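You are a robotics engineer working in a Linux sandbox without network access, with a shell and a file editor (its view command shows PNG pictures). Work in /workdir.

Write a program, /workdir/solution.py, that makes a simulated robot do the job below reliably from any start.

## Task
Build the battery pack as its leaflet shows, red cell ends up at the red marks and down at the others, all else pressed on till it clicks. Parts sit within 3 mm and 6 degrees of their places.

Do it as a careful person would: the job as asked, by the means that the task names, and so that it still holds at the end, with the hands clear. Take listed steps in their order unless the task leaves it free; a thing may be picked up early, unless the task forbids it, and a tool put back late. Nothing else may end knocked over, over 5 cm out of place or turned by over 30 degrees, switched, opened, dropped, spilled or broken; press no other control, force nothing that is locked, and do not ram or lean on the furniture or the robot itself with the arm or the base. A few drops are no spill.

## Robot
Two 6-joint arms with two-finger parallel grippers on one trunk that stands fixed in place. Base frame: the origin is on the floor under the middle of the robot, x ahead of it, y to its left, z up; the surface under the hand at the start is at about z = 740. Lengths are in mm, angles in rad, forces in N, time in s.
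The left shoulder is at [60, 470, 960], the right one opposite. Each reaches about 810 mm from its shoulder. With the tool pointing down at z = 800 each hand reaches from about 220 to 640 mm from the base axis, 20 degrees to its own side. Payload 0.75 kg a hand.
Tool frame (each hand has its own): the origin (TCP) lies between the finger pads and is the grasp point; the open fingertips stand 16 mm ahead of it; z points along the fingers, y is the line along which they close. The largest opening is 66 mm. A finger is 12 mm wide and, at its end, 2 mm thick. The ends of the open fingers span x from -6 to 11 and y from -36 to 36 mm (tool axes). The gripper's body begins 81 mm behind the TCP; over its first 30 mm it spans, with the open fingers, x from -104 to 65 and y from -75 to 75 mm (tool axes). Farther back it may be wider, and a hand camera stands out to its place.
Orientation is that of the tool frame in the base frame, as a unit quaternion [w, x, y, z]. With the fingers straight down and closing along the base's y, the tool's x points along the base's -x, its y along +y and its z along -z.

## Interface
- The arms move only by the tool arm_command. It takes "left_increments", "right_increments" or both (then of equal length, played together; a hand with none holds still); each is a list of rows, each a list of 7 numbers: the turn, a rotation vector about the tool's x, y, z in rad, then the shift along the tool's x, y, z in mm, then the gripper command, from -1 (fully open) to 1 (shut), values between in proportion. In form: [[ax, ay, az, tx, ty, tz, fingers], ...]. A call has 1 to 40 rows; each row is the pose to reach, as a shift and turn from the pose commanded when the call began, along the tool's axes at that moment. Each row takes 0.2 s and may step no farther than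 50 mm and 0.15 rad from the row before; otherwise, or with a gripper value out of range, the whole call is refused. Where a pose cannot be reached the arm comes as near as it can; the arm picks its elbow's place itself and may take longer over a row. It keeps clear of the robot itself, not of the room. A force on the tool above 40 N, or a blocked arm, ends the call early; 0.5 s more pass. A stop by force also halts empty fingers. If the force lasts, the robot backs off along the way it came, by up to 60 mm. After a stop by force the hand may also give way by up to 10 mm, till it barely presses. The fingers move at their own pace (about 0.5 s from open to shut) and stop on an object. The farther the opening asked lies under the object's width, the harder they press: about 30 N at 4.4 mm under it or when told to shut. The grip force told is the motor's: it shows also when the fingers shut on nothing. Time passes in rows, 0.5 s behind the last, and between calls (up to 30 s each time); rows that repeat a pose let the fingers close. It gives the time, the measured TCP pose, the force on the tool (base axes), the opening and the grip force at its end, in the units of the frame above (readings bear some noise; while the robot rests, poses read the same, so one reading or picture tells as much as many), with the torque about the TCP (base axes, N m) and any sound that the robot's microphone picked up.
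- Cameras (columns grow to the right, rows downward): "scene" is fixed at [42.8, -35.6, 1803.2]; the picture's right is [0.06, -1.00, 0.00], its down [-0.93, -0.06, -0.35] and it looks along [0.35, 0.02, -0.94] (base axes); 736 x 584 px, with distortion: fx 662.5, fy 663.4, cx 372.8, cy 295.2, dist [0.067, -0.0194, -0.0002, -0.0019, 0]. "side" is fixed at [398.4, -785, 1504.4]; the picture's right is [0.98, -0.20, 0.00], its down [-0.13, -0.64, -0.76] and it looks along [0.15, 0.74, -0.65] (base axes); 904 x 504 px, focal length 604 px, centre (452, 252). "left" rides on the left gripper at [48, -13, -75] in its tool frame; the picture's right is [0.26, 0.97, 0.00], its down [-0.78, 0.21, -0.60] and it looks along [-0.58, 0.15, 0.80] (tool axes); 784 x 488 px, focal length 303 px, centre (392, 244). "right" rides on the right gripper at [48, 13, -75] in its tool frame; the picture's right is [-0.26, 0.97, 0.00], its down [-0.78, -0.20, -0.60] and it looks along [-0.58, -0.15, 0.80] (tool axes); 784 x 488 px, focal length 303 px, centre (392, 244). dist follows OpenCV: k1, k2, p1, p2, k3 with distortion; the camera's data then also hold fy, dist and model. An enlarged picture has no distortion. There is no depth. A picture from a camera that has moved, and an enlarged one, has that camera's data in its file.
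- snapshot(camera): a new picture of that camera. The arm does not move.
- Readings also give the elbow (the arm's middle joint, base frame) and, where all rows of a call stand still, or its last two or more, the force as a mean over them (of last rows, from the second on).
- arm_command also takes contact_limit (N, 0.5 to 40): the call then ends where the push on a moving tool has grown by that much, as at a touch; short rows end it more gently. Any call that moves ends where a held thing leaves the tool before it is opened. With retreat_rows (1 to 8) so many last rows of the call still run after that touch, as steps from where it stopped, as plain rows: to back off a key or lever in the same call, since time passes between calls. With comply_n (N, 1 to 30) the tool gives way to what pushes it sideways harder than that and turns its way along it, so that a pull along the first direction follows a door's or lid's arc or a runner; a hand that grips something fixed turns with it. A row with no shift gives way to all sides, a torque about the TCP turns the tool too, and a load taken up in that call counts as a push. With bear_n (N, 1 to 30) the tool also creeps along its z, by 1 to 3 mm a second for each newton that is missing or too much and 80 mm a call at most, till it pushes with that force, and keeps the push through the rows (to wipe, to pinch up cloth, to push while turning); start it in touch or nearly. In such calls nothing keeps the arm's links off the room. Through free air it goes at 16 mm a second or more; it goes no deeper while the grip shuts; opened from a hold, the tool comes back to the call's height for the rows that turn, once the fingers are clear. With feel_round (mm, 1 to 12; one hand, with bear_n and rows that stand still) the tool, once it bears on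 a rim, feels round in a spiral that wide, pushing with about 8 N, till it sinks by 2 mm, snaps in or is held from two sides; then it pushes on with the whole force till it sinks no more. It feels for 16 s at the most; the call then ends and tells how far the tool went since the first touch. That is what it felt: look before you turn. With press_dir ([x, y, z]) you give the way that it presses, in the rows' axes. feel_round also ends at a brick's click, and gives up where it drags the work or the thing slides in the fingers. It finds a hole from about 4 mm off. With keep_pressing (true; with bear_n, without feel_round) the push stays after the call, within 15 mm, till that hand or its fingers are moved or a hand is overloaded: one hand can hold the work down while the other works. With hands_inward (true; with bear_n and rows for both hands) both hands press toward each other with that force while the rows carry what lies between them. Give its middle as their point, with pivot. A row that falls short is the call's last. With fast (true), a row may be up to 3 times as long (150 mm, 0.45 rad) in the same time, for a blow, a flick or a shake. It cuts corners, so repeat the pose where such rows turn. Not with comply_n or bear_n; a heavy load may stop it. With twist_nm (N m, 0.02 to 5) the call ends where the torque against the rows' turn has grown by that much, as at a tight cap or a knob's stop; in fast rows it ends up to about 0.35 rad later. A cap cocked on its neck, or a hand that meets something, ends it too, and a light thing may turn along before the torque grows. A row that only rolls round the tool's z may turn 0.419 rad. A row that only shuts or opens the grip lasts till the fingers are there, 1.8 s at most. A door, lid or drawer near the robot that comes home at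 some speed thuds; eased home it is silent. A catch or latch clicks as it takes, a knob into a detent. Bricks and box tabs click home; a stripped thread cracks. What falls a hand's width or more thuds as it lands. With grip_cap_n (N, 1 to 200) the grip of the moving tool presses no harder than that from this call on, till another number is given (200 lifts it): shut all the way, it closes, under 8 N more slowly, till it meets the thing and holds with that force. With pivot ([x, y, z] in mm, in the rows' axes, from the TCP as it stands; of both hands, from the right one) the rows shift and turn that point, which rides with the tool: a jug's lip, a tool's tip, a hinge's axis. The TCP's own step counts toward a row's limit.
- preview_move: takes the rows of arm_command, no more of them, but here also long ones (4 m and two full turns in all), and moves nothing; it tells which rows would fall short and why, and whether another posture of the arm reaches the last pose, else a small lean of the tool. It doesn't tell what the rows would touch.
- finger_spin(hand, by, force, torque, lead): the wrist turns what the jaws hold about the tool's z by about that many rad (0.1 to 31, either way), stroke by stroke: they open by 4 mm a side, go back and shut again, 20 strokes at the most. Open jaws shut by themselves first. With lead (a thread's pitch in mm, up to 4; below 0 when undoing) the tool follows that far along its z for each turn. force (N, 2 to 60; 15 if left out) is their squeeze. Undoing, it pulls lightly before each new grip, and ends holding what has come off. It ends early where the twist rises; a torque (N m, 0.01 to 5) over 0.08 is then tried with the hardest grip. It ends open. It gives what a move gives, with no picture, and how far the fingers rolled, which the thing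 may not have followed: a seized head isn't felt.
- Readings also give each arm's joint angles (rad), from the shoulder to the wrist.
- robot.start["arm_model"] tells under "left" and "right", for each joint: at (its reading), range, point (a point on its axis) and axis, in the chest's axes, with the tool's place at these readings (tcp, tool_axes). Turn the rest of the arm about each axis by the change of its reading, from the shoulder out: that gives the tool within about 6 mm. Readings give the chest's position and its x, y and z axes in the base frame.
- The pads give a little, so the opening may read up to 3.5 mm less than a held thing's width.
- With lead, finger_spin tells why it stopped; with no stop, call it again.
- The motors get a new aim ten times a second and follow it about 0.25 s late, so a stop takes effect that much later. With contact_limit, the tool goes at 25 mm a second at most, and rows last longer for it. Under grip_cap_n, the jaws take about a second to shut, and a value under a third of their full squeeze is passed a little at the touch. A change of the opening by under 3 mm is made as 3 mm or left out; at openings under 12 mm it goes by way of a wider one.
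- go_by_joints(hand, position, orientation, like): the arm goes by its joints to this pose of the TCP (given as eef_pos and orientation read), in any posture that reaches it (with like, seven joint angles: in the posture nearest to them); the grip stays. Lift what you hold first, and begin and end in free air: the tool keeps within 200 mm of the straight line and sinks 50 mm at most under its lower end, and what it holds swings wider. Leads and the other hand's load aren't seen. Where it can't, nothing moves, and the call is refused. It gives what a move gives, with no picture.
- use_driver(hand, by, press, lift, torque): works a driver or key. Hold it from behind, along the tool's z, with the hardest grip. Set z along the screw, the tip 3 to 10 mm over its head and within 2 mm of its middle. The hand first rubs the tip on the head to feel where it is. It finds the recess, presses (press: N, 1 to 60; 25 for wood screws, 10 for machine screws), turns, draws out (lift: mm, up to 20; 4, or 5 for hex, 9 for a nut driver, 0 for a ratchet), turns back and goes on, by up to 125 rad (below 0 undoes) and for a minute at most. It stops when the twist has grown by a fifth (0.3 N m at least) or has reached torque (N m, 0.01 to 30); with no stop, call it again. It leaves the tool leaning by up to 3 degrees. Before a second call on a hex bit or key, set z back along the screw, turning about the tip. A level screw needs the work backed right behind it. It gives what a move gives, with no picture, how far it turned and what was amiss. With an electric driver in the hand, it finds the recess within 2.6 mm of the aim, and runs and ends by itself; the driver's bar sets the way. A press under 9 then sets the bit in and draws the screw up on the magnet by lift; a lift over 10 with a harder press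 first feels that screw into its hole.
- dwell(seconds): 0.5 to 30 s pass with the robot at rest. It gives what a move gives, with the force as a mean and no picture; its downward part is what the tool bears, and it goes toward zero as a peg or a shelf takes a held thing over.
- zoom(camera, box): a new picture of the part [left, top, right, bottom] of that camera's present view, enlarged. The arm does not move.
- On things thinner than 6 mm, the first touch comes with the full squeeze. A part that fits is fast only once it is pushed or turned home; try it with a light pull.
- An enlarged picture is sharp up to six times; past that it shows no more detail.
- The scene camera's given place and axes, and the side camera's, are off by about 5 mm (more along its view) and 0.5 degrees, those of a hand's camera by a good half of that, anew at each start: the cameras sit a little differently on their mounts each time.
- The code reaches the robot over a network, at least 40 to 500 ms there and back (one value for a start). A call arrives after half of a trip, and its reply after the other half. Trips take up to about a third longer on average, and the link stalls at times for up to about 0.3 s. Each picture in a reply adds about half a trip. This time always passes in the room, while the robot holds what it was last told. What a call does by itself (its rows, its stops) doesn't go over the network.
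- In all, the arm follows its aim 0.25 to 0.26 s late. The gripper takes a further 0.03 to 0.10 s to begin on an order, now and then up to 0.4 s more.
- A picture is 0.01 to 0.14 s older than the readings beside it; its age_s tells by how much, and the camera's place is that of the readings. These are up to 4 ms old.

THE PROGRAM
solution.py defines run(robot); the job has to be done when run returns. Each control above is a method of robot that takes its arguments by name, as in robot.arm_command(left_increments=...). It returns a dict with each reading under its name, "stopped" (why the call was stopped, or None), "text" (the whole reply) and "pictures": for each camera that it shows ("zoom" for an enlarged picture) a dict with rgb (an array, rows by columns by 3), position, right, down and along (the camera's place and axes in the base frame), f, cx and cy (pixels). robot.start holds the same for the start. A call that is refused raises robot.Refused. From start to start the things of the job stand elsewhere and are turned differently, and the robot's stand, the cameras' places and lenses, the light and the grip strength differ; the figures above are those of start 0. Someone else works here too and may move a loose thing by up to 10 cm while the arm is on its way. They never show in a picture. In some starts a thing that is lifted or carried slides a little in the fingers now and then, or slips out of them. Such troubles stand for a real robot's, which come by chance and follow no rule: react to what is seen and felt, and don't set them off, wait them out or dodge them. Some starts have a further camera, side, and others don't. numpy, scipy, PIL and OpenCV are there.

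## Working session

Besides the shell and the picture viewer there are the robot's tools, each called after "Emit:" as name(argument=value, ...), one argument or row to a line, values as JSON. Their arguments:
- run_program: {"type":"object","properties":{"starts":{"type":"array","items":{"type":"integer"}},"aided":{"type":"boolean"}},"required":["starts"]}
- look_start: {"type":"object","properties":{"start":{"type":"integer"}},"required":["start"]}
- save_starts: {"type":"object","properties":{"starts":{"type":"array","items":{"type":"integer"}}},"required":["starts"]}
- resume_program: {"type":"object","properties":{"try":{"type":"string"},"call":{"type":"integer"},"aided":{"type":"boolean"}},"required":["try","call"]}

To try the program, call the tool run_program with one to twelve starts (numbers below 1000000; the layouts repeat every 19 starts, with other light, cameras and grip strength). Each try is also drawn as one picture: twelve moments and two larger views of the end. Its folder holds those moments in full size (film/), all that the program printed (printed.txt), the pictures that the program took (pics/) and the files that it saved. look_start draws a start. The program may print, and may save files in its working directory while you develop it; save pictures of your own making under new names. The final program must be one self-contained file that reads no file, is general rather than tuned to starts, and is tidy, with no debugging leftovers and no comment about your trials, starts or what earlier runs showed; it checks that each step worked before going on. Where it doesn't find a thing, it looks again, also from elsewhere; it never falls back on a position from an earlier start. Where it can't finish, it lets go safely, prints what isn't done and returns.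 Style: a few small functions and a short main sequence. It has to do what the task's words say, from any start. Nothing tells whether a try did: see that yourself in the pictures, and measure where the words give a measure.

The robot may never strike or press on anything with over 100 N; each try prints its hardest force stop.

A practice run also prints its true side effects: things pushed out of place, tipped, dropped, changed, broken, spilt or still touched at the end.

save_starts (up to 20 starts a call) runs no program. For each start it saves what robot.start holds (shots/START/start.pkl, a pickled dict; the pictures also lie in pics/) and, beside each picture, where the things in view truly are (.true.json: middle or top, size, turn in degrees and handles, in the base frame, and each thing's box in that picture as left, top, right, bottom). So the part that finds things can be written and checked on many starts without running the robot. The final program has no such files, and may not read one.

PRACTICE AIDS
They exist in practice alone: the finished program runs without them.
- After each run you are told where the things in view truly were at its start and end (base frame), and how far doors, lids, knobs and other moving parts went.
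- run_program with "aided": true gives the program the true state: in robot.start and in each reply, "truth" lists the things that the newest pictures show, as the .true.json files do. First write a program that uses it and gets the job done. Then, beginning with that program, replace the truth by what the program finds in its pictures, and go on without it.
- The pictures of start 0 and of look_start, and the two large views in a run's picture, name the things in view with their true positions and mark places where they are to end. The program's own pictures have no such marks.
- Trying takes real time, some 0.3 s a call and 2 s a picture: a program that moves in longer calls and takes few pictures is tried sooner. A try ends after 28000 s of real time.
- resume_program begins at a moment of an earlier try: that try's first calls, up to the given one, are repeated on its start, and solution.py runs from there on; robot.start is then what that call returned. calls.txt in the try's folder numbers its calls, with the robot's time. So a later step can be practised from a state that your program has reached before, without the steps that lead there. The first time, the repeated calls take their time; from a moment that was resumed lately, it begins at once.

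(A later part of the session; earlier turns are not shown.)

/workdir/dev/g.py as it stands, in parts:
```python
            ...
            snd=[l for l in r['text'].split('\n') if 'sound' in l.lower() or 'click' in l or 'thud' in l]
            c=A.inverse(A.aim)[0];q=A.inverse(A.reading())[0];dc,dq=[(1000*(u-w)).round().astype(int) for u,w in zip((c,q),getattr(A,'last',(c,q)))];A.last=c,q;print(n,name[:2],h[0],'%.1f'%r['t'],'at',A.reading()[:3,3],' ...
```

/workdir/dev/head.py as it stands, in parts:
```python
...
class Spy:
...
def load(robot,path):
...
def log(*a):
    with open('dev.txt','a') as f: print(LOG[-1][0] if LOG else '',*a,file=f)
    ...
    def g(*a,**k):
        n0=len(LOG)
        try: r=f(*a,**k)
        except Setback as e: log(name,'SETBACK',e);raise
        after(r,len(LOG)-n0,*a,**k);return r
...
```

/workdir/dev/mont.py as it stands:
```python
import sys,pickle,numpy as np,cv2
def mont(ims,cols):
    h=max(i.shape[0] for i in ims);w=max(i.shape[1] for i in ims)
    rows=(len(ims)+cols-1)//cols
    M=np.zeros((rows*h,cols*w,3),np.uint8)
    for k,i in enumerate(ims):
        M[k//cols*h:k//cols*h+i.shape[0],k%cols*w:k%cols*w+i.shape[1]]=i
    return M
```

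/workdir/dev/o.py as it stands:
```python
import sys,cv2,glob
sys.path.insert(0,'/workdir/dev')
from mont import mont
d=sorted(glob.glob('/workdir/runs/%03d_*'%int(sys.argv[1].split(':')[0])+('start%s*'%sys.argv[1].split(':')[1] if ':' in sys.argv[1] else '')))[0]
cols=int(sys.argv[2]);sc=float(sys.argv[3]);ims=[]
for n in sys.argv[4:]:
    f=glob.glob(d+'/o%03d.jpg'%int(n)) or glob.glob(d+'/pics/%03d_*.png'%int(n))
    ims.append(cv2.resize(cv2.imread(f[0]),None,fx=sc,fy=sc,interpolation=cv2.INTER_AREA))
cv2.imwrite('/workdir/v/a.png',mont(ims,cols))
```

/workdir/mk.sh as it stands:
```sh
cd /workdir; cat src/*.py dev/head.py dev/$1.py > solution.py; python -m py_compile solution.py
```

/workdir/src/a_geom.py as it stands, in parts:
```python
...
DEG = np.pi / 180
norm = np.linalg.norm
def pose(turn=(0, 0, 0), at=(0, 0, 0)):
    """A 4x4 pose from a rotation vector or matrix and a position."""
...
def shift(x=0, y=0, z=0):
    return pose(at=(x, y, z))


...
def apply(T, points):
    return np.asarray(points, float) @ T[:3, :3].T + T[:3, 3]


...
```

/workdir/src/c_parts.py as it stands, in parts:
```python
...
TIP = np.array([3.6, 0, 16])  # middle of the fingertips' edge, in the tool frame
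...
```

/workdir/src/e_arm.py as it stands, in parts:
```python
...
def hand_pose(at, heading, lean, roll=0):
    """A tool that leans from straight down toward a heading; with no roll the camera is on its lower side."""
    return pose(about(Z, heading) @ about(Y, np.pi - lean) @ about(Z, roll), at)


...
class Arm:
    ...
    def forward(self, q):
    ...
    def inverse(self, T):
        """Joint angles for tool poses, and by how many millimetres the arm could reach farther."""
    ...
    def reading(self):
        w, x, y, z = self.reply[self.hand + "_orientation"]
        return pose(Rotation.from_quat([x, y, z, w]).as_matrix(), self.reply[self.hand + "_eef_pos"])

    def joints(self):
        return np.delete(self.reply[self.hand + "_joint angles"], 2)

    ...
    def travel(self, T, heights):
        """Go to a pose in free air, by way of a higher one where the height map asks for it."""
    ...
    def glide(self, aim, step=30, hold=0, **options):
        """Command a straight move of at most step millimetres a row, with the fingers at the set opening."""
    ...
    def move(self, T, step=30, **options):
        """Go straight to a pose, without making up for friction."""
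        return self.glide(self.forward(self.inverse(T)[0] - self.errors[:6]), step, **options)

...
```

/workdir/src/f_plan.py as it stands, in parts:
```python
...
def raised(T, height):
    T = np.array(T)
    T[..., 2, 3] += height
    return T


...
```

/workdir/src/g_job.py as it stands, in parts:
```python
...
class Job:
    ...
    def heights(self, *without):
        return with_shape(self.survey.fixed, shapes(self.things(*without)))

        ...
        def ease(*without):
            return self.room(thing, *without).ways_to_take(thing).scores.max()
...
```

```bash
cd /workdir && cat > dev/x13.py <<'E'
def dev_main(robot):
    job=load(robot,'/workdir/runs/010_start1/state73.pkl');h=job.heights();H=job.holder.T;A=job.arms[0];rng=np.random.default_rng(1)
    T=hand_pose(apply(H,(0,0,150)),-60*DEG,38*DEG);A.travel(T,h);q0=A.inverse(A.aim)[0]-[0,.017,.003,0,0,0];T0=A.forward(q0);A.glide(T0,hold=4)
    def go(tag,T):
        A.glide(T,hold=2);log(tag,((A.joints()-q0)*1000).round().astype(int),A.reading()[:3,3]-T0[:3,3],np.round(A.reply.get('left_mean force',A.reply['left_ft_force'])))
    for k in range(3): go('zero',T0)
    for k in range(1,5): go('y%.2f'%(k*.01),shift(y=k*.01)@T0)
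    for k in range(1,13): go('y%.2f'%(k*.2),shift(y=k*.2)@T0)
    for k in range(5): go('A',T0);go('B',A.forward(q0+[0,0,0,0,.012,0]))
E
bash mk.sh x13
```

```text
(no output)
```

Emit:
resume_program(
  try="runs/010_start1",
  call=73,
)

```text
start 1: the program ran to its end; ended at 117 s after 31 calls; force stops 0; side effects: none; picture: runs/018_start1/film.png
truly, at the start (base frame, mm): battery cell middle [556.0, 234.0, 783.0], turned -90.0 degrees; battery cell middle [556.0, 90.0, 783.0], turned -90.0 degrees; battery cell middle [469.0, 125.0, 783.0], turned -57.0 degrees; battery cell middle [496.0, 282.0, 783.0], turned -90.0 degrees; battery cell middle [587.0, 132.0, 783.0], turned -63.0 degrees; battery cell middle [452.0, 174.0, 783.0], turned 129.0 degrees; battery cell middle [556.0, 186.0, 783.0], turned -90.0 degrees; battery cell middle [459.0, 17.0, 783.0], turned 123.0 degrees; battery cell middle [556.0, 282.0, 783.0], turned -90.0 degrees; battery cell middle [433.0, 239.0, 783.0], turned -55.0 degrees; protection board middle [466.0, -220.0, 767.0], turned -90.0 degrees; blade fuse middle [280.0, 21.0, 745.0], turned 42.0 degrees; terminal block middle [381.0, -144.0, 765.0], turned 108.0 degrees; charge gauge middle [391.0, -2.0, 759.0], turned 105.0 degrees; battery lid middle [561.0, -220.0, 781.0], turned -90.0 degrees; release button middle [572.0, 31.0, 758.0], turned 132.0 degrees
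truly, at the end (base frame, mm): battery cell middle [556.0, 234.0, 783.0], turned -90.0 degrees; battery cell middle [556.0, 90.0, 783.0], turned -90.0 degrees; battery cell middle [469.0, 125.0, 783.0], turned -57.0 degrees; battery cell middle [496.0, 282.0, 783.0], turned -90.0 degrees; battery cell middle [587.0, 132.0, 783.0], turned -63.0 degrees; battery cell middle [452.0, 174.0, 783.0], turned 129.0 degrees; battery cell middle [556.0, 186.0, 783.0], turned -90.0 degrees; battery cell middle [459.0, 17.0, 783.0], turned 123.0 degrees; battery cell middle [556.0, 282.0, 783.0], turned -90.0 degrees; battery cell middle [433.0, 239.0, 783.0], turned -55.0 degrees; protection board middle [466.0, -220.0, 767.0], turned -90.0 degrees; blade fuse middle [280.0, 21.0, 745.0], turned 42.0 degrees; terminal block middle [381.0, -144.0, 765.0], turned 108.0 degrees; charge gauge middle [391.0, -2.0, 759.0], turned 105.0 degrees; battery lid middle [561.0, -220.0, 781.0], turned -90.0 degrees; release button middle [572.0, 31.0, 758.0], turned 132.0 degrees
```

```bash
cd /workdir && cat runs/018_start1/dev.txt
```

```text
76 zero [ 3 27 11 -3  7 -2] [ -4.8   2.4 -22.6] [ 3. -3. -1.]
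77 zero [ 3 25 11 -3  7 -2] [ -4.7   2.4 -22.3] [ 3. -2. -1.]
78 zero [ 3 25  9 -3  7 -2] [ -4.7   2.6 -22.2] [ 3. -2. -1.]
79 y0.01 [ 3 25  9 -3  7 -2] [ -4.6   2.6 -22. ] [ 3. -3. -1.]
80 y0.02 [ 3 25  9 -3  7  0] [ -4.6   2.6 -21.8] [ 2. -2. -1.]
81 y0.03 [ 3 25  9 -3  7  0] [ -4.5   2.4 -21.5] [ 2. -2. -1.]
82 y0.04 [ 3 25  9 -3  7  0] [ -4.4   2.4 -21.4] [ 2. -2. -1.]
83 y0.20 [ 3 25  9 -3  7  0] [ -4.4   2.4 -21.2] [ 2. -2. -1.]
84 y0.40 [ 3 24  9 -3  7  0] [ -4.3   2.4 -21. ] [ 2. -2. -1.]
85 y0.60 [ 3 24  9 -3  7  0] [ -4.3   2.6 -20.6] [ 2. -2. -1.]
86 y0.80 [ 3 24  9 -3  7  0] [ -4.2   2.6 -20.5] [ 3. -3. -0.]
87 y1.00 [ 1 24  9 -3  7  0] [ -4.2   2.6 -20.4] [ 3. -3. -0.]
88 y1.20 [ 1 24  9 -3  5  0] [ -4.2   2.7 -20.3] [ 3. -3. -0.]
89 y1.40 [ 1 24  9 -3  5  0] [ -4.1   2.7 -20.1] [ 2. -2. -1.]
90 y1.60 [ 1 24  9 -3  5 -2] [ -4.1   2.6 -19.9] [ 1. -1. -0.]
91 y1.80 [ 1 24  9 -3  5 -2] [ -4.    2.6 -19.8] [ 1. -1. -0.]
92 y2.00 [ 1 24  9 -3  5 -2] [ -4.    2.6 -19.7] [ 1. -1. -0.]
93 y2.20 [ 1 22  9 -3  5 -2] [ -3.9   2.7 -19.6] [ 1. -1. -1.]
94 y2.40 [ 1 22  9 -3  5 -2] [ -3.8   2.7 -19.5] [ 1. -1. -0.]
95 A [ 1 22  9 -3  7 -2] [ -3.7   2.7 -19.4] [-7.  7. -1.]
96 B [ 1 22  7 -3 16 -2] [ -4.5   3.3 -19.9] [-3.  3. -1.]
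97 A [ 1 22  2 -3 11  2] [ -3.2   1.9 -17.2] [-4.  4. -0.]
98 B [ 1 22  2 -2 12  2] [ -3.5   1.8 -17.3] [-1.  1.  0.]
99 A [ 1 22  2 -3  9  2] [ -3.    1.8 -17. ] [-4.  4.  0.]
100 B [ 1 24  2 -3 11  2] [ -3.1   1.7 -17. ] [-1.  1. -0.]
101 A [ 1 22  2  4  7 -3] [ -3.4   1.1 -16.5] [-3.  2. -0.]
102 B [ 1 24  2 -7 18  0] [ -3.6   2.6 -17.7] [-4.  4. -1.]
103 A [ 1 24  0 -7 14  5] [ -3.1   2.2 -17.2] [-3.  4. -0.]
104 B [ 1 24  0 -5 12  5] [ -3.1   2.1 -17. ] [ 3. -3.  1.]
```

```bash
cd /workdir && cat > dev/x13.py <<'E'
def dev_main(robot):
    job=load(robot,'/workdir/runs/010_start1/state73.pkl');h=job.heights();H=job.holder.T;A=job.arms[0];rng=np.random.default_rng(1)
    T=hand_pose(apply(H,(0,0,150)),-60*DEG,38*DEG);A.travel(T,h);q0=A.inverse(A.aim)[0]-[0,.017,.003,0,0,0];T0=A.forward(q0);A.glide(T0,hold=4)
    q=q0.copy()
    for size,n in((1,20),(-2,14),(3,10),(-5,8),(8,6)):
        out=[]
        for k in range(n):
            q[4]+=size/1000;A.glide(A.forward(q));out.append((A.inverse(A.reading())[0]-q)*1000)
        out=np.round(out).astype(int);log(size,*['\n  q%d %s'%(j+1,out[:,j]) for j in(2,3,4,5)])
E
bash mk.sh x13
```

```text
(no output)
```

Emit:
resume_program(
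  try="runs/010_start1",
  call=73,
)

```text
start 1: the program ran to its end; ended at 129 s after 60 calls; force stops 0; side effects: none; picture: runs/019_start1/film.png
truly, at the start (base frame, mm): battery cell middle [556.0, 234.0, 783.0], turned -90.0 degrees; battery cell middle [556.0, 90.0, 783.0], turned -90.0 degrees; battery cell middle [469.0, 125.0, 783.0], turned -57.0 degrees; battery cell middle [496.0, 282.0, 783.0], turned -90.0 degrees; battery cell middle [587.0, 132.0, 783.0], turned -63.0 degrees; battery cell middle [452.0, 174.0, 783.0], turned 129.0 degrees; battery cell middle [556.0, 186.0, 783.0], turned -90.0 degrees; battery cell middle [459.0, 17.0, 783.0], turned 123.0 degrees; battery cell middle [556.0, 282.0, 783.0], turned -90.0 degrees; battery cell middle [433.0, 239.0, 783.0], turned -55.0 degrees; protection board middle [466.0, -220.0, 767.0], turned -90.0 degrees; blade fuse middle [280.0, 21.0, 745.0], turned 42.0 degrees; terminal block middle [381.0, -144.0, 765.0], turned 108.0 degrees; charge gauge middle [391.0, -2.0, 759.0], turned 105.0 degrees; battery lid middle [561.0, -220.0, 781.0], turned -90.0 degrees; release button middle [572.0, 31.0, 758.0], turned 132.0 degrees
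truly, at the end (base frame, mm): battery cell middle [556.0, 234.0, 783.0], turned -90.0 degrees; battery cell middle [556.0, 90.0, 783.0], turned -90.0 degrees; battery cell middle [469.0, 125.0, 783.0], turned -57.0 degrees; battery cell middle [496.0, 282.0, 783.0], turned -90.0 degrees; battery cell middle [587.0, 132.0, 783.0], turned -63.0 degrees; battery cell middle [452.0, 174.0, 783.0], turned 129.0 degrees; battery cell middle [556.0, 186.0, 783.0], turned -90.0 degrees; battery cell middle [459.0, 17.0, 783.0], turned 123.0 degrees; battery cell middle [556.0, 282.0, 783.0], turned -90.0 degrees; battery cell middle [433.0, 239.0, 783.0], turned -55.0 degrees; protection board middle [466.0, -220.0, 767.0], turned -90.0 degrees; blade fuse middle [280.0, 21.0, 745.0], turned 42.0 degrees; terminal block middle [381.0, -144.0, 765.0], turned 108.0 degrees; charge gauge middle [391.0, -2.0, 759.0], turned 105.0 degrees; battery lid middle [561.0, -220.0, 781.0], turned -90.0 degrees; release button middle [572.0, 31.0, 758.0], turned 132.0 degrees
```

```bash
cd /workdir && cat runs/019_start1/dev.txt
```

```text
95 1 
  q3 [15 13 14 15 16 16 16 15 16 16 13 16 15 14 13 13 15 16 17 13] 
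  q4 [-3 -8  0  0  1  1  1  1  1  1  3  2  2  2  2  2  5  1  1  3] 
  q5 [ -2  -1  -3  -4  -6  -6  -7  -8 -10 -11   3  -2  -2  -2  -3  -3  -8 -11 -13   1] 
  q6 [ 0  6 -2 -2 -3 -3 -3 -3 -3 -3 -5 -3 -3 -3 -3 -2 -5 -1 -1 -3]
109 -2 
  q3 [15 14  7  7  6  7  7  6  6  6 10  9  9 10] 
  q4 [ 3  3 -3 -3 -2 -1 -1  3  4  4 -4  2  2 -1] 
  q5 [ 0  3 -3 -3  2  6  4  4  6  8 -3 -2  0  4] 
  q6 [-3 -3  4  4  2  1 -1 -3 -3 -3  2 -1 -1  1]
119 3 
  q3 [ 8  9  8  9 11 12 12 16 18 19] 
  q4 [-1 -1  2  6  6  6  6  8  1  0] 
  q5 [  2  -1  -4  -7 -12   0  -3  -9  -8  -5] 
  q6 [ 1  1 -2 -6 -4 -4 -4 -7 -5 -6]
127 -5 
  q3 [14 14 13 13 13 15 15  9] 
  q4 [ 1  0 13  2  1  1  1  0] 
  q5 [2 3 2 3 8 0 5 3] 
  q6 [ -4  -4 -17  -7  -3  -3  -3  -5]
133 8 
  q3 [12 13 17 14 16 15] 
  q4 [6 8 9 8 6 9] 
  q5 [ -5  -3 -13  -2  -7 -10] 
  q6 [ -6  -9  -8  -7 -12 -11]
```

```bash
cd /workdir/dev && python g.py 14 0 200 | grep -v dwell | cut -c1-140; python g.py 18 94 104 | cut -c1-140
```

```text
74 go r 79.5 at [507.0 -32.0 913.1] dc [ 0  0  0  0  0  0] dq [ 0  0  0  0  0  0] lag [ -5  -7 -17  11  -5  -6] F [-8 -7  1] w 66.0 
80 ar r 85.8 at [510.2 -31.2 898.6] dc [  0  23  28  28 -45 -38] dq [ -2  21  18  28 -49 -34] lag [ -2  -4  -2  14  -5 -11] F [ 2  0  4] w 6
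86 ar r 92.2 at [510.6 -31.0 895.0] dc [ 0  4  4  4 -6 -6] dq [  0   5   4   6 -10  -8] lag [-2 -8 -3 12 -4 -9] F [ 0  1  4] w 66.0 
92 ar r 98.5 at [510.7 -31.7 890.5] dc [ -4   9 -16  -2   8   1] dq [-1  8 -2  0  3 -1] lag [ -6  -4 -18  10   5  -6] F [-9 -6  2] w 66.0 
98 ar r 104.9 at [512.8 -30.4 890.4] dc [  5   7 -13  -6   3  10] dq [  0   8 -13  -4   3   7] lag [  1  -6 -19   5   5  -1] F [-8 -6  0] w 
104 ar r 111.3 at [513.0 -29.9 890.3] dc [ 0  0  0  0  0  0] dq [ 1  2 -3 -1  1  2] lag [  1  -8 -15   7   5  -1] F [-6 -4  0] w 66.0 
110 ar r 117.8 at [512.9 -29.8 889.9] dc [ 0  0  0  0  0  0] dq [ 0  1  0  2  0 -4] lag [ -1 -10 -14   7   3  -1] F [-4 -4  0] w 66.0 
111 ar r 118.6 at [512.9 -29.7 889.8] dc [ 0  0  0  0  0  0] dq [ 0  0  0  0  0  0] lag [ -1 -10 -14   7   3  -1] F [-3 -3  0] w 66.0 
112 ar r 119.4 at [512.9 -29.7 889.8] dc [ 0  0  0  0  0  0] dq [ 0  0  0  0  0  0] lag [ -1 -10 -12   7   3  -1] F [-4 -3  1] w 66.0 
113 ar r 120.2 at [512.9 -29.7 889.7] dc [ 0  0  0  0  0  0] dq [ 0  0  0  0  0  0] lag [ -1 -10 -12   7   3  -1] F [-3 -3  1] w 66.0 
114 ar r 121.0 at [512.9 -29.7 889.7] dc [ 0  0  0  0  0  0] dq [ 0  0  0  0  0  0] lag [ -1 -11 -12   7   3  -1] F [-3 -3  1] w 66.0 
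115 ar r 121.9 at [512.9 -29.7 889.6] dc [ 0  0  0  0  0  0] dq [ 0  0  0  0  0  0] lag [ -1 -11 -12   7   3  -1] F [-3 -3  1] w 66.0 
116 ar r 122.7 at [513.2 -29.7 889.3] dc [ 0  4  4  4 -6 -6] dq [ 0  1 -1  0  0  0] lag [-1 -8 -8 12 -3 -7] F [ 2  1  3] w 66.0 
117 ar r 123.5 at [513.2 -29.8 889.1] dc [ 0  0  0  0  0  0] dq [ 0  0  1  0 -1 -1] lag [-1 -8 -8 12 -1 -7] F [ 0  1  3] w 66.0 
118 ar r 124.3 at [513.1 -29.8 888.9] dc [ 0  0  0  0  0  0] dq [ 0  0  1  0 -1  0] lag [ -1  -8 -10  12  -1  -7] F [ 1  0  2] w 66.0 
119 ar r 125.1 at [512.9 -29.7 888.6] dc [ 0  0  0  0  0  0] dq [ 1  0  1 -1 -2  3] lag [ -1  -8 -10  12  -1  -7] F [ 1 -1  3] w 66.0 
120 ar r 126.1 at [512.9 -29.7 888.4] dc [ 0  0  0  0  0  0] dq [ 0  0  0  0  0  0] lag [ -1  -8 -10  12  -1  -7] F [ 0  0  2] w 66.0 
121 ar r 126.9 at [512.8 -29.7 888.3] dc [ 0  0  0  0  0  0] dq [ 0  0  1  0  0  0] lag [ -1  -8 -10  12  -1  -7] F [ 0  0  2] w 66.0 
122 ar r 128.3 at [513.3 -29.3 888.3] dc [ 0  4  4  4 -6 -6] dq [ 0  0  1  3 -5 -5] lag [-1 -6 -7 12 -2 -8] F [ 0  0  4] w 66.0 
128 ar r 135.5 at [511.8 -30.8 882.2] dc [ 4 -9 16  2 -8 -1] dq [ 0  4 11  1 -6 -2] lag [  2 -16  -4   9  -3  -5] F [ 4  3  1] w 66.0 
134 ar r 142.7 at [511.6 -30.4 881.3] dc [ 0  4  3  5 -6 -6] dq [ 0  1  3  7 -5 -8] lag [  2 -14  -4  10  -3  -8] F [ 3  2  2] w 66.0 
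140 ar r 149.8 at [509.6 -31.2 878.2] dc [ -5  -7  12   7  -3 -10] dq [ 1 -1 11  3 -5 -4] lag [ -2 -21  -1  11  -3 -11] F [ 5  3  1] w 66.0 
146 ar r 156.2 at [509.7 -31.1 878.0] dc [ 0  4  3  5 -6 -6] dq [ -1   0   1   8  -2 -11] lag [ -2 -17   1  13  -7 -10] F [ 3  3  1] w 66.0 
152 ar r 162.6 at [509.5 -31.6 875.9] dc [ 0  4  3  5 -6 -6] dq [ 0  0  8  4 -9 -8] lag [ -2 -13  -5  11  -4  -5] F [ 3  2  2] w 66.0 
94 ar l 104.4 at [507.5 -30.3 899.0] dc [ 0  0  0  0  0  0] dq [ 0  0  0  0  0  0] lag [ -4 -30   5   8 -11  -5] F [ 1 -1 -1] w 66.0 
95 ar l 105.6 at [507.6 -30.3 899.1] dc [  3   8 -14  -5   6   7] dq [ 0  1 -1  1  1 -2] lag [ -1 -22  -9   3  -7   2] F [-7  7 -1] w 66.0 
96 ar l 106.8 at [506.8 -29.7 898.6] dc [  0   0   0   0  12   0] dq [ 0  0  0  0  6  1] lag [ -1 -22  -7   3  -4   2] F [-4  3 -2] w 66.0 
97 ar l 108.1 at [508.1 -31.1 901.3] dc [  0   0   0   0 -12   0] dq [ 0  0 -6 -1 -4  4] lag [ -1 -22  -2   3 -11  -2] F [-2  3  0] w 66.0 
98 ar l 109.3 at [507.8 -31.2 901.2] dc [  0   0   0   0  12   0] dq [ 0  1 -1  0  3  1] lag [ -1 -22  -2   2   0  -2] F [-1  0  0] w 66.0 
99 ar l 110.5 at [508.3 -31.2 901.5] dc [  0   0   0   0 -12   0] dq [ 0 -1  2  0 -5 -1] lag [ -1 -22  -2   3  -9  -2] F [-3  4  0] w 66.0 
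100 ar l 111.7 at [508.2 -31.3 901.5] dc [  0   0   0   0  12   0] dq [ 0  0  0  0  0  0] lag [ -1 -24  -2   3   1  -2] F [-1  1  0] w 66.0 
101 ar l 113.0 at [507.9 -31.9 902.0] dc [  0   0   0   0 -12   0] dq [ -1   0  -1  11   0 -10] lag [ -1 -22  -2  -4  -7   3] F [-2  3  0] w
102 ar l 114.2 at [507.7 -30.4 900.8] dc [  0   0   0   0  12   0] dq [  1   1  -2 -14   9   7] lag [ -1 -24  -2   7  -6   0] F [-5  4 -2] w
103 ar l 115.4 at [508.2 -30.8 901.3] dc [  0   0   0   0 -12   0] dq [ 0  0 -1  0 -3  7] lag [ -1 -24   0   7 -14  -5] F [-3  3  0] w 66.0 
104 ar l 116.6 at [508.2 -30.9 901.5] dc [  0   0   0   0  12   0] dq [ 0 -1  3  4 -4 -5] lag [ -1 -24   0   5   0  -5] F [ 4 -5  1] w 66.0 
```

```bash
cd /workdir/dev && python - <<'E'
import pickle,numpy as np
np.set_printoptions(suppress=True,linewidth=200,precision=4)
L=pickle.load(open('/workdir/runs/019_start1/log.pkl','rb'))
for l in L[1:26]:
    r=l[3];print(l[0],r['t'],r['left_joint angles'],r['left_eef_pos'],r['left_orientation'],r['left_ft_force'],r['left_moment'])
print(L[5][2]);print(L[5][3]['text'][:300])
E
```

```text
75 81.2 [0.798, 0.813, 0.0, 0.991, 0.236, 0.7, -0.398] [507.3, -30.7, 896.4] [0.286, 0.479, 0.814, -0.16] [4.0, -4.3, -1.1] [0.08, 0.18, 0.02]
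76 82.0 [0.798, 0.813, 0.0, 0.991, 0.236, 0.7, -0.398] [507.3, -30.7, 896.5] [0.286, 0.479, 0.814, -0.16] [5.9, -4.2, -1.1] [0.04, 0.15, -0.03]
77 82.9 [0.798, 0.813, 0.0, 0.991, 0.234, 0.698, -0.396] [507.6, -30.6, 896.7] [0.286, 0.478, 0.815, -0.159] [5.3, -4.9, -0.7] [0.11, 0.19, -0.07]
78 83.7 [0.796, 0.813, 0.0, 0.991, 0.237, 0.7, -0.398] [507.2, -30.9, 896.8] [0.286, 0.479, 0.814, -0.161] [-0.8, 0.4, -1.5] [-0.07, -0.16, 0.02]
79 84.5 [0.796, 0.813, 0.0, 0.991, 0.239, 0.7, -0.4] [507.1, -30.9, 896.9] [0.286, 0.479, 0.814, -0.161] [-1.5, 1.8, -1.2] [-0.1, -0.17, 0.01]
80 85.3 [0.796, 0.813, 0.0, 0.991, 0.239, 0.7, -0.4] [507.1, -30.6, 897.0] [0.286, 0.479, 0.814, -0.161] [-2.2, 1.4, -1.4] [-0.06, -0.14, 0.0]
81 86.2 [0.796, 0.813, 0.0, 0.991, 0.239, 0.7, -0.401] [507.1, -30.7, 897.1] [0.286, 0.479, 0.814, -0.161] [5.5, -7.5, -0.3] [0.09, -0.02, -0.03]
82 87.0 [0.796, 0.812, 0.0, 0.991, 0.239, 0.7, -0.401] [507.1, -30.7, 897.1] [0.286, 0.479, 0.814, -0.161] [7.2, -8.8, 0.6] [0.18, 0.07, -0.03]
83 87.8 [0.796, 0.812, 0.0, 0.991, 0.239, 0.698, -0.401] [507.2, -30.7, 897.2] [0.286, 0.479, 0.814, -0.161] [8.8, -7.7, 0.3] [0.13, 0.07, -0.03]
84 88.6 [0.796, 0.812, 0.0, 0.991, 0.239, 0.698, -0.401] [507.1, -30.6, 897.1] [0.286, 0.479, 0.814, -0.161] [8.1, -7.4, -0.7] [0.14, 0.11, -0.07]
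85 89.4 [0.796, 0.812, 0.0, 0.993, 0.239, 0.698, -0.401] [507.1, -30.6, 897.0] [0.286, 0.479, 0.814, -0.161] [7.0, -7.4, -0.1] [0.14, 0.05, -0.05]
86 90.3 [0.796, 0.812, 0.0, 0.993, 0.241, 0.71, -0.401] [505.6, -29.8, 895.9] [0.28, 0.481, 0.815, -0.161] [-4.7, 3.9, -2.0] [-0.08, -0.19, 0.06]
87 91.1 [0.796, 0.812, 0.0, 0.993, 0.241, 0.71, -0.401] [505.6, -29.8, 896.1] [0.281, 0.48, 0.815, -0.161] [-5.3, 4.2, -1.2] [-0.03, -0.17, 0.05]
88 91.9 [0.796, 0.812, 0.0, 0.991, 0.241, 0.71, -0.401] [505.7, -29.9, 896.3] [0.281, 0.48, 0.815, -0.161] [-3.7, 3.6, -1.0] [-0.07, -0.16, -0.01]
89 92.7 [0.796, 0.812, 0.0, 0.991, 0.241, 0.71, -0.401] [505.8, -29.8, 896.6] [0.281, 0.48, 0.815, -0.161] [-3.5, 3.1, -2.1] [-0.1, -0.12, 0.06]
90 93.5 [0.796, 0.812, 0.0, 0.991, 0.241, 0.71, -0.401] [505.8, -29.9, 896.8] [0.281, 0.48, 0.815, -0.161] [1.0, -1.6, -0.7] [0.07, -0.04, -0.02]
91 94.4 [0.796, 0.812, 0.0, 0.991, 0.241, 0.71, -0.401] [505.8, -29.9, 896.9] [0.281, 0.48, 0.815, -0.161] [1.2, -1.9, -0.7] [0.07, -0.06, -0.03]
92 95.2 [0.796, 0.812, 0.0, 0.991, 0.241, 0.709, -0.401] [506.0, -30.0, 896.9] [0.282, 0.48, 0.815, -0.162] [8.0, -8.2, -0.1] [0.15, 0.08, -0.06]
93 96.0 [0.796, 0.812, 0.0, 0.991, 0.241, 0.707, -0.401] [506.2, -30.1, 897.0] [0.283, 0.479, 0.815, -0.161] [7.7, -8.6, 0.8] [0.18, 0.08, -0.04]
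94 96.8 [0.796, 0.812, 0.0, 0.993, 0.241, 0.707, -0.401] [506.1, -30.0, 896.9] [0.283, 0.479, 0.815, -0.161] [7.9, -8.1, 0.9] [0.19, 0.08, -0.06]
95 97.6 [0.796, 0.81, 0.0, 0.993, 0.241, 0.717, -0.401] [504.6, -29.2, 895.9] [0.277, 0.481, 0.816, -0.161] [-5.0, 4.4, -2.5] [-0.08, -0.13, 0.04]
96 98.5 [0.796, 0.81, 0.0, 0.993, 0.241, 0.717, -0.401] [504.7, -29.3, 896.1] [0.278, 0.481, 0.816, -0.161] [-4.2, 3.1, -1.9] [-0.05, -0.19, 0.06]
97 99.3 [0.796, 0.81, 0.0, 0.991, 0.241, 0.717, -0.401] [504.8, -29.3, 896.3] [0.278, 0.481, 0.816, -0.161] [-2.8, 2.9, -0.8] [-0.09, -0.17, -0.01]
98 100.1 [0.796, 0.81, 0.0, 0.983, 0.237, 0.712, -0.396] [507.5, -30.6, 900.2] [0.285, 0.478, 0.815, -0.161] [4.4, -3.8, 1.7] [0.09, 0.1, -0.04]
99 100.9 [0.796, 0.81, 0.0, 0.984, 0.236, 0.709, -0.396] [507.8, -30.7, 900.3] [0.286, 0.478, 0.815, -0.161] [-1.1, 0.1, 0.4] [-0.04, -0.19, 0.06]
{'left_increments': [[0.00038728552814777764, 0.0009219598254194072, -5.832912045428428e-17, 0.18411534645042593, -0.07734090708095209, -9.984999167045316e-05, -1.0]]}
t: 84.5
left_eef_pos: [507.1, -30.9, 896.9]
left_orientation: [0.286, 0.479, 0.814, -0.161]
left_ft_force: [-1.5, 1.8, -1.2]
left_moment: [-0.1, -0.17, 0.01]
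left_width: 66.0
left_gripper_force: 0.1
left_joint angles: [0.796, 0.813, 0.0, 0.991, 0.239, 0.7, -0.4]
left_elbow: [240.9, 285.1, 1123.0]
ri
```

```bash
cd /workdir
cat > dev/x13.py <<'E'
def nudge(A,step,point,hold=0):
    at=apply(A.aim,point);A.glide(pose(step[:3],at+step[3:])@pose(at=-at)@A.aim,10,hold)
def dev_main(robot):
    job=load(robot,'/workdir/runs/010_start1/state73.pkl');h=job.heights();H=job.holder.T;rng=np.random.default_rng(1);P=TIP+[8,0,10]
    for A in job.arms:
      for k,(head,lean,roll,z) in enumerate(((50,35,0,100),(50,35,180,110),(20,45,0,130),(80,45,180,100),(80,40,0,120),(30,50,180,125))):
        T=hand_pose(apply(H,(rng.uniform(-40,40),rng.uniform(-10,10),z+10)),-A.side*head*DEG,lean*DEG,roll*DEG*.85)
        if A.ease(T)<0 or A.ease(raised(T,60))<0: log('skip',k);continue
        A.travel(raised(T,60),h);A.move(raised(T,45));out=[]
        for n in range(20):
            miss=A.miss(T,P);left=-miss[5];out.append('%.1f:%.1f,%.1f/%.1f'%(left,*miss[3:5],norm(miss[:3])/DEG))
            if left<.6: break
            nudge(A,np.r_[miss[:3]*(norm(miss[:3])>.6*DEG and left>12),.8*miss[3:5],-min(max(left/3.5,2),left)],P)
        log(A.hand[0],k,'%.2f'%A.ease(T),' '.join(out));A.move(raised(T,60))
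      A.travel(A.home,h)
E
bash mk.sh x13
```

```text
(no output)
```

Emit:
resume_program(
  try="runs/010_start1",
  call=73,
)

```text
start 1: the program ran to its end; ended at 224 s after 145 calls; force stops 0; side effects: none; picture: runs/020_start1/film.png
truly, at the start (base frame, mm): battery cell middle [556.0, 234.0, 783.0], turned -90.0 degrees; battery cell middle [556.0, 90.0, 783.0], turned -90.0 degrees; battery cell middle [469.0, 125.0, 783.0], turned -57.0 degrees; battery cell middle [496.0, 282.0, 783.0], turned -90.0 degrees; battery cell middle [587.0, 132.0, 783.0], turned -63.0 degrees; battery cell middle [452.0, 174.0, 783.0], turned 129.0 degrees; battery cell middle [556.0, 186.0, 783.0], turned -90.0 degrees; battery cell middle [459.0, 17.0, 783.0], turned 123.0 degrees; battery cell middle [556.0, 282.0, 783.0], turned -90.0 degrees; battery cell middle [433.0, 239.0, 783.0], turned -55.0 degrees; protection board middle [466.0, -220.0, 767.0], turned -90.0 degrees; blade fuse middle [280.0, 21.0, 745.0], turned 42.0 degrees; terminal block middle [381.0, -144.0, 765.0], turned 108.0 degrees; charge gauge middle [391.0, -2.0, 759.0], turned 105.0 degrees; battery lid middle [561.0, -220.0, 781.0], turned -90.0 degrees; release button middle [572.0, 31.0, 758.0], turned 132.0 degrees
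truly, at the end (base frame, mm): battery cell middle [556.0, 234.0, 783.0], turned -90.0 degrees; battery cell middle [556.0, 90.0, 783.0], turned -90.0 degrees; battery cell middle [469.0, 125.0, 783.0], turned -57.0 degrees; battery cell middle [496.0, 282.0, 783.0], turned -90.0 degrees; battery cell middle [587.0, 132.0, 783.0], turned -63.0 degrees; battery cell middle [452.0, 174.0, 783.0], turned 129.0 degrees; battery cell middle [556.0, 186.0, 783.0], turned -90.0 degrees; battery cell middle [459.0, 17.0, 783.0], turned 123.0 degrees; battery cell middle [556.0, 282.0, 783.0], turned -90.0 degrees; battery cell middle [433.0, 239.0, 783.0], turned -55.0 degrees; protection board middle [466.0, -220.0, 767.0], turned -90.0 degrees; blade fuse middle [280.0, 21.0, 745.0], turned 42.0 degrees; terminal block middle [381.0, -144.0, 765.0], turned 108.0 degrees; charge gauge middle [391.0, -2.0, 759.0], turned 105.0 degrees; battery lid middle [561.0, -220.0, 781.0], turned -90.0 degrees; release button middle [572.0, 31.0, 758.0], turned 132.0 degrees
```

```bash
cd /workdir && cat runs/020_start1/dev.txt
```

```text
83 l 0 0.94 35.8:3.2,-1.1/1.0 27.1:1.4,0.3/0.3 19.3:0.7,0.7/0.2 15.2:-1.2,0.2/0.4 10.3:-0.6,-0.8/0.4 7.8:-0.8,-0.5/0.5 4.7:-0.2,-1.2/0.4 1.0:-0.1,-1.6/0.4 -1.8:0.9,-1.8/0.5
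98 l 1 0.58 22.9:3.8,-2.1/2.1 17.2:1.0,0.7/0.2 17.2:-0.5,1.0/0.6 14.5:0.8,-0.6/0.3 14.5:0.3,-0.3/0.4 10.0:-0.7,-0.3/0.5 11.0:-1.6,0.6/0.8 7.2:-1.3,-0.1/0.7 4.4:-0.8,-0.8/0.7 3.6:-0.8,-0.7/0.8 2.8:-1.1,-0.8/0.9 1.1:-0.3,-0.0/0.9 -0.8:0.6,0.7/0.9
109 l 2 1.00 25.3:0.8,-3.3/2.0 15.5:-0.1,-1.6/0.3 16.1:0.3,-0.5/0.2 17.4:-0.8,1.2/0.8 16.0:-0.4,0.3/0.5 13.0:-0.1,0.6/0.7 5.5:2.4,0.3/0.8 3.4:2.3,0.4/0.9 -1.7:0.9,-1.3/1.1
118 l 3 0.67 37.1:1.7,-1.3/1.0 26.6:0.9,1.0/0.4 20.8:0.5,1.4/0.5 13.7:1.0,-0.4/0.5 6.1:1.6,-1.1/0.4 2.1:1.0,-0.7/0.4 0.2:-0.4,-1.3/0.5
133 l 4 0.96 19.5:4.3,-2.3/2.4 10.0:1.9,-0.2/0.6 10.1:0.9,-1.1/0.5 10.6:0.7,-0.8/0.5 11.6:-0.6,0.3/0.3 13.1:-1.6,1.5/0.8 10.3:-1.3,0.7/0.4 5.6:-0.5,-0.7/0.2 5.7:-1.1,-0.5/0.3 3.1:-0.5,-0.7/0.3 2.8:-1.0,-0.5/0.5 2.8:-0.5,0.7/0.8 -1.7:0.6,-0.5/0.5
144 l 5 0.72 27.0:-0.1,-2.5/2.0 18.6:-0.1,-1.0/0.1 17.1:0.0,-0.6/0.5 18.2:-0.9,0.0/1.0 9.3:0.7,-2.4/0.5 6.3:0.8,-0.4/0.5 4.4:0.6,-0.5/0.5 1.9:0.0,0.2/0.6 0.1:-0.5,0.2/0.6
155 r 0 0.89 38.4:3.1,0.5/1.1 27.0:0.5,0.8/0.3 19.8:-0.3,0.3/0.3 14.2:-1.0,-0.3/0.3 9.6:-0.4,0.3/0.3 7.1:-0.3,0.7/0.5 4.9:0.3,1.2/0.4 0.1:0.8,1.5/0.4
169 r 1 0.92 26.6:1.1,4.0/2.1 15.8:1.9,1.5/0.3 17.6:1.4,0.6/0.2 16.5:0.2,-0.9/0.5 15.0:-0.8,-2.4/0.9 10.3:-0.4,-1.8/0.5 6.9:0.6,-0.5/0.3 6.7:0.0,-0.3/0.5 5.0:-0.2,-0.4/0.5 3.2:-0.2,-0.1/0.6 1.7:-0.1,0.1/0.5 0.1:0.2,0.0/0.6
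180 r 2 1.00 29.0:0.8,3.1/1.7 22.6:-0.0,0.9/0.7 21.8:0.5,-0.2/0.4 17.6:-0.1,-1.7/0.8 12.7:-0.1,-0.9/0.3 8.8:0.7,0.5/0.4 5.9:1.0,0.6/0.3 2.1:1.1,0.7/0.5 -0.8:1.0,1.2/0.6
192 r 3 1.00 39.1:2.1,0.2/1.0 28.2:1.9,0.4/0.6 20.3:-0.3,0.9/0.3 13.6:-0.6,1.1/0.3 9.8:-1.7,0.7/0.7 6.3:-0.4,0.2/0.5 3.9:0.8,-0.5/0.5 2.9:0.6,-1.0/0.5 1.2:1.2,-0.9/0.3 0.1:1.4,-1.1/0.3
204 r 4 1.00 30.2:3.6,0.7/1.6 24.6:0.3,0.7/0.3 22.7:-0.8,0.7/0.7 18.3:0.5,-0.0/0.5 13.4:0.8,-0.2/0.5 6.5:1.1,-0.0/0.3 5.0:0.5,-0.6/0.5 3.3:0.4,-0.7/0.5 0.6:-0.2,-0.1/0.5 0.5:-0.3,-0.1/0.5
216 r 5 0.23 30.8:0.7,3.1/1.7 31.2:-1.5,1.4/0.9 20.9:-0.5,0.9/0.1 15.4:-0.4,-0.2/0.2 11.4:0.4,-0.9/0.3 8.3:0.6,-1.2/0.3 5.4:1.2,-1.3/0.3 3.9:0.3,-0.7/0.4 2.2:0.7,0.2/0.4 -0.6:0.2,0.4/0.4
```

```bash
cd /workdir/dev && sed -i "s/'F',np.round(r\[h+'_ft_force'\]).astype(int),'w',r\[h+'_width'\],r\['stopped'\] or '',\*snd)/'F',np.round(r[h+'_ft_force']).astype(int),'w',r[h+'_width'],r['stopped'] or '',*snd,'R' if name=='arm_command' and norm(k[h+'_increments'][-1][:3])>1e-5 else '')/" g.py && python g.py 20 74 133 | sed 's/at \[[^]]*\]//; s/F \[.*66.0//' | cut -c1-130
```

```text
74 go l 79.8  dc [ 0  0  0  0  0  0] dq [ 0  0  0  0  0  0] lag [ -4 -15   0   2 -17   4]   
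75 ar l 80.6  dc [  0  10  32   1 -42  -2] dq [ -1   3  39   0 -55   2] lag [-3 -8 -8  3 -3  1]   R
76 ar l 81.6  dc [ -2   5  33   5 -56  -4] dq [ -1  -1  41   5 -64  -2] lag [ -5  -5 -11   2   3  -3]   R
77 ar l 82.4  dc [ -2  10   7   3 -17  -4] dq [  0  14  -1  -3 -10   4] lag [-7 -7 -6  5 -2 -6]   
78 ar l 83.2  dc [ -1   5   9   2 -14  -3] dq [ -3   7   2   4 -12  -4] lag [ -5  -8  -2   7  -2 -10]   
79 ar l 84.1  dc [  1   1  14   0 -14   0] dq [  0   0  16  -2 -16   1] lag [-4 -8 -3  6 -3 -8]   
80 ar l 84.9  dc [ 1  4  3 -1 -7  2] dq [ 0  3  4  2 -9 -2] lag [-2 -8 -3  5 -2 -6]   
81 ar l 85.7  dc [ 1  2  5 -1 -6  2] dq [ 0  1  8 -2 -6  1] lag [-1 -6 -7  4  1 -5]   
82 ar l 86.5  dc [ 1  5 -3 -1 -2  2] dq [-1  6  0  2 -2  1] lag [  1  -8 -12   3   0  -4]   
83 ar l 87.4  dc [ 2  6 -7 -2  2  3] dq [ 1  3  2  1 -1  0] lag [  2  -5 -19   2   1  -3]   
84 ar l 88.4  dc [ -1 -47 -91  -6 156   5] dq [   1   -2 -107    0  162   -4] lag [  1 -49  -5  -7  -3   8]   R
85 go l 91.2  dc [  -37  -112   175    31   -61 -2724] dq [  -33  -121   177    20   -66 -2714] lag [ -5 -41  -4   5   2  -6]   
86 ar l 92.0  dc [  0  12  29   3 -41  -4] dq [  0   1  28   0 -36  -3] lag [ -3 -28  -8   6   0  -5]   R
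87 ar l 92.8  dc [ -3  -2  44  14 -79 -15] dq [ -2   0  38  13 -74 -16] lag [ -4 -30   1   7  -5  -4]   R
88 ar l 93.6  dc [ -2   6   6   3 -12  -4] dq [ -1   0   4   2 -13  -6] lag [ -5 -25   3  10  -5  -4]   
89 ar l 94.5  dc [ 0  7  0 -3  3  7] dq [-2 -1  7  7  2  1] lag [ -3 -18  -3   0  -4   3]   R
90 ar l 95.3  dc [ 0  8  0  1 -7 -1] dq [ 0  1  0  0 -3  1] lag [ -3 -10  -3   1  -7   2]   
91 ar l 96.1  dc [ 0  6  3  1 -9 -1] dq [-1  9 -3  2 -4 -1] lag [ -2 -13   0  -2 -12   0]   
92 ar l 96.9  dc [ 1  2  5  0 -8  0] dq [  0  -1   4   0 -12  -1] lag [ -1 -10   3  -2  -9   1]   
93 ar l 97.7  dc [  1  -1  13   0 -12   0] dq [ 0  3  7 -3 -9  4] lag [  0 -14   7  -1 -10   1]   
94 ar l 98.5  dc [ 1  0  8 -1 -7  1] dq [  0   0  10   1 -10  -2] lag [  1 -14   7  -2  -9   2]   
95 ar l 99.4  dc [ 2  2  2 -1 -5  2] dq [-1  0  3  4 -5 -4] lag [  3 -12   6  -3 -11   4]   
96 ar l 100.2  dc [ 2  2  3 -1 -5  2] dq [ 1  1  1 -6 -3  7] lag [  4 -10   6  -4 -11   6]   
97 ar l 101.0  dc [ 2  2  3 -1 -5  2] dq [ 1  2  3  3 -6 -4] lag [  5 -10   8  -6 -12   8]   
98 ar l 101.8  dc [ 0  1  2  0 -3  0] dq [ 2  3  1 -1 -2  5] lag [  4 -11   9  -4 -10   5]   
99 ar l 102.9  dc [  -5  -45 -118  -16  191   11] dq [   0  -11 -107  -16  183   10] lag [ -1 -48  -1  -2  -3   1]   R
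100 go l 106.5  dc [ 162  -19   43 -664  -13 3683] dq [ 158  -24   43 -659  -14 3677] lag [  4 -43   2  -9  -6  12]   
101 ar l 107.3  dc [  0  13  27 -23 -33  33] dq [  1   1  25 -22 -31  36] lag [  4 -30   3 -14  -7  10]   R
102 ar l 108.1  dc [  2  -2  45 -60 -63  72] dq [  3   2  47 -65 -63  76] lag [  2 -32  -1  -9  -5   7]   R
103 ar l 108.9  dc [ 2  9 -1 -7 -5 10] dq [ 1 -1  2 -2 -4  4] lag [  3 -23  -4  -9  -7   7]   
104 ar l 109.7  dc [ 0  7  3 -8 -8 10] dq [  0   0   1 -10 -11  12] lag [  3 -16  -1  -9  -4   7]   
105 ar l 110.5  dc [ -1   8  -5  13   8 -13] dq [ 0  2 -1  2  5 -1] lag [ 2 -9 -6  3 -1 -5]   R
106 ar l 111.5  dc [  0   4   9 -10 -10  13] dq [ 1  4  4 -6 -5 13] lag [ 2 -9  0 -2 -6 -3]   
107 ar l 112.5  dc [ -2   6  -3  11   2 -17] dq [  0   8   3  16  -2 -28] lag [  1 -10  -5 -10  -2  10]   R
108 ar l 113.3  dc [-3  6 -5  1 -3 -2] dq [-1  3  1  1 -5  1] lag [ -3  -9 -10  -6  -1   5]   
109 ar l 114.1  dc [-3  6 -4  0 -3 -2] dq [-4  8  0  0 -3  0] lag [ -3 -10 -14  -6  -4   1]   
110 ar l 115.1  dc [   5  -57  -67   84  115 -104] dq [   1  -34  -55   77  107 -100] lag [  2 -34 -26  -2   7   0]   R
111 go l 117.3  dc [-205  195 -265 1187   88 1818] dq [-202  172 -277 1178   99 1812] lag [ -1  -9 -15   9  -1   4]   
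112 ar l 118.1  dc [  0  12  28  19 -33 -30] dq [  1  11  13  18 -30 -21] lag [ -1 -10   1   8  -6  -2]   R
113 ar l 119.1  dc [ -1   8  31  38 -44 -45] dq [  0   8  34  45 -50 -48] lag [-2 -9 -4  3  3  0]   R
114 ar l 119.9  dc [ -2   8  10  12 -13 -18] dq [  0   8   5  11 -12 -14] lag [-4 -9  2  4  0 -4]   
115 ar l 120.7  dc [ -2   5  11  12 -11 -17] dq [ -2   0  24  17 -18 -24] lag [-4 -7 -7  2  4  1]   
116 ar l 121.6  dc [-1  9 -4  3 -3 -5] dq [-1 11  1  3 -2 -5] lag [ -5  -8 -13   2   3   1]   
117 ar l 122.4  dc [  0  10 -14  -2   3   3] dq [ 0 10 -9 -3  0  3] lag [ -5  -8 -19   0   7   3]   
118 ar l 123.2  dc [ 0  7 -8  0  0  0] dq [-2  5 -3  2 -1 -3] lag [ -3  -6 -22   0   8   4]   
119 ar l 124.2  dc [  6 -59 -54 -83 102 111] dq [  1 -26 -48 -77  93 103] lag [  3 -37 -33  -8  19  13]   R
120 go l 127.7  dc [   -6   -78    42   -94    90 -3546] dq [    0   -77    17  -103   103 -3526] lag [ -3 -41  -5   3   2  -9]   
121 ar l 128.5  dc [  0   8  35  15 -38 -26] dq [ -1   1  37  12 -35 -29] lag [ -3 -32  -8   9   1  -6]   R
122 ar l 129.3  dc [ -3 -11  56  42 -74 -62] dq [ -1   0  45  35 -63 -58] lag [ -4 -43   3  13  -9  -9]   R
123 ar l 130.1  dc [-2  9 -7  2 -1 -3] dq [-2 -1  2  2 -2 -4] lag [ -4 -34  -4  13  -8  -8]   
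124 ar l 130.9  dc [ 0  8 -5  1 -2 -2] dq [ 0  0  0  1 -1 -2] lag [ -4 -26  -9  13 -10  -7]   
125 ar l 131.9  dc [ 0  7 -3  2 -4 -3] dq [ 0  0 -1  2 -7 -1] lag [ -4 -20 -12  10  -6  -7]   
126 ar l 132.7  dc [ 0  0 11  5 -9 -8] dq [-1  0 -1  7 -6 -8] lag [ -4 -19  -1  11  -9  -6]   
127 ar l 133.5  dc [ 1  2  4 -5  3 10] dq [ 0  1  5  0 -3  3] lag [ -3 -17  -4   3  -2   0]   R
128 ar l 134.3  dc [  1  -3  16   6 -11  -9] dq [ 0  1 13  2 -8 -5] lag [ -2 -20  -2   9  -5  -5]   
129 ar l 135.2  dc [ 1  2  3  2 -5 -2] dq [ 0  0 -1  0 -2  3] lag [ -1 -18   1  11  -6  -7]   
130 ar l 136.0  dc [ 2  0  7  3 -6 -3] dq [ 0  0  9  4 -8 -6] lag [  0 -18  -1  11  -5  -5]   
131 ar l 136.9  dc [ 1  3  2  2 -4 -2] dq [ 0  0  3  1 -6 -4] lag [  2 -15  -1  10  -4  -5]   
132 ar l 137.7  dc [ 1  1  6  2 -6 -3] dq [ 2 -1  4  4 -7 -2] lag [  2 -16   3  12  -5  -7]   
133 ar l 138.5  dc [ 0 -1  9  4 -6 -6] dq [ 0  1 12  3 -7 -8] lag [  2 -18   0  10  -3  -4]   
```

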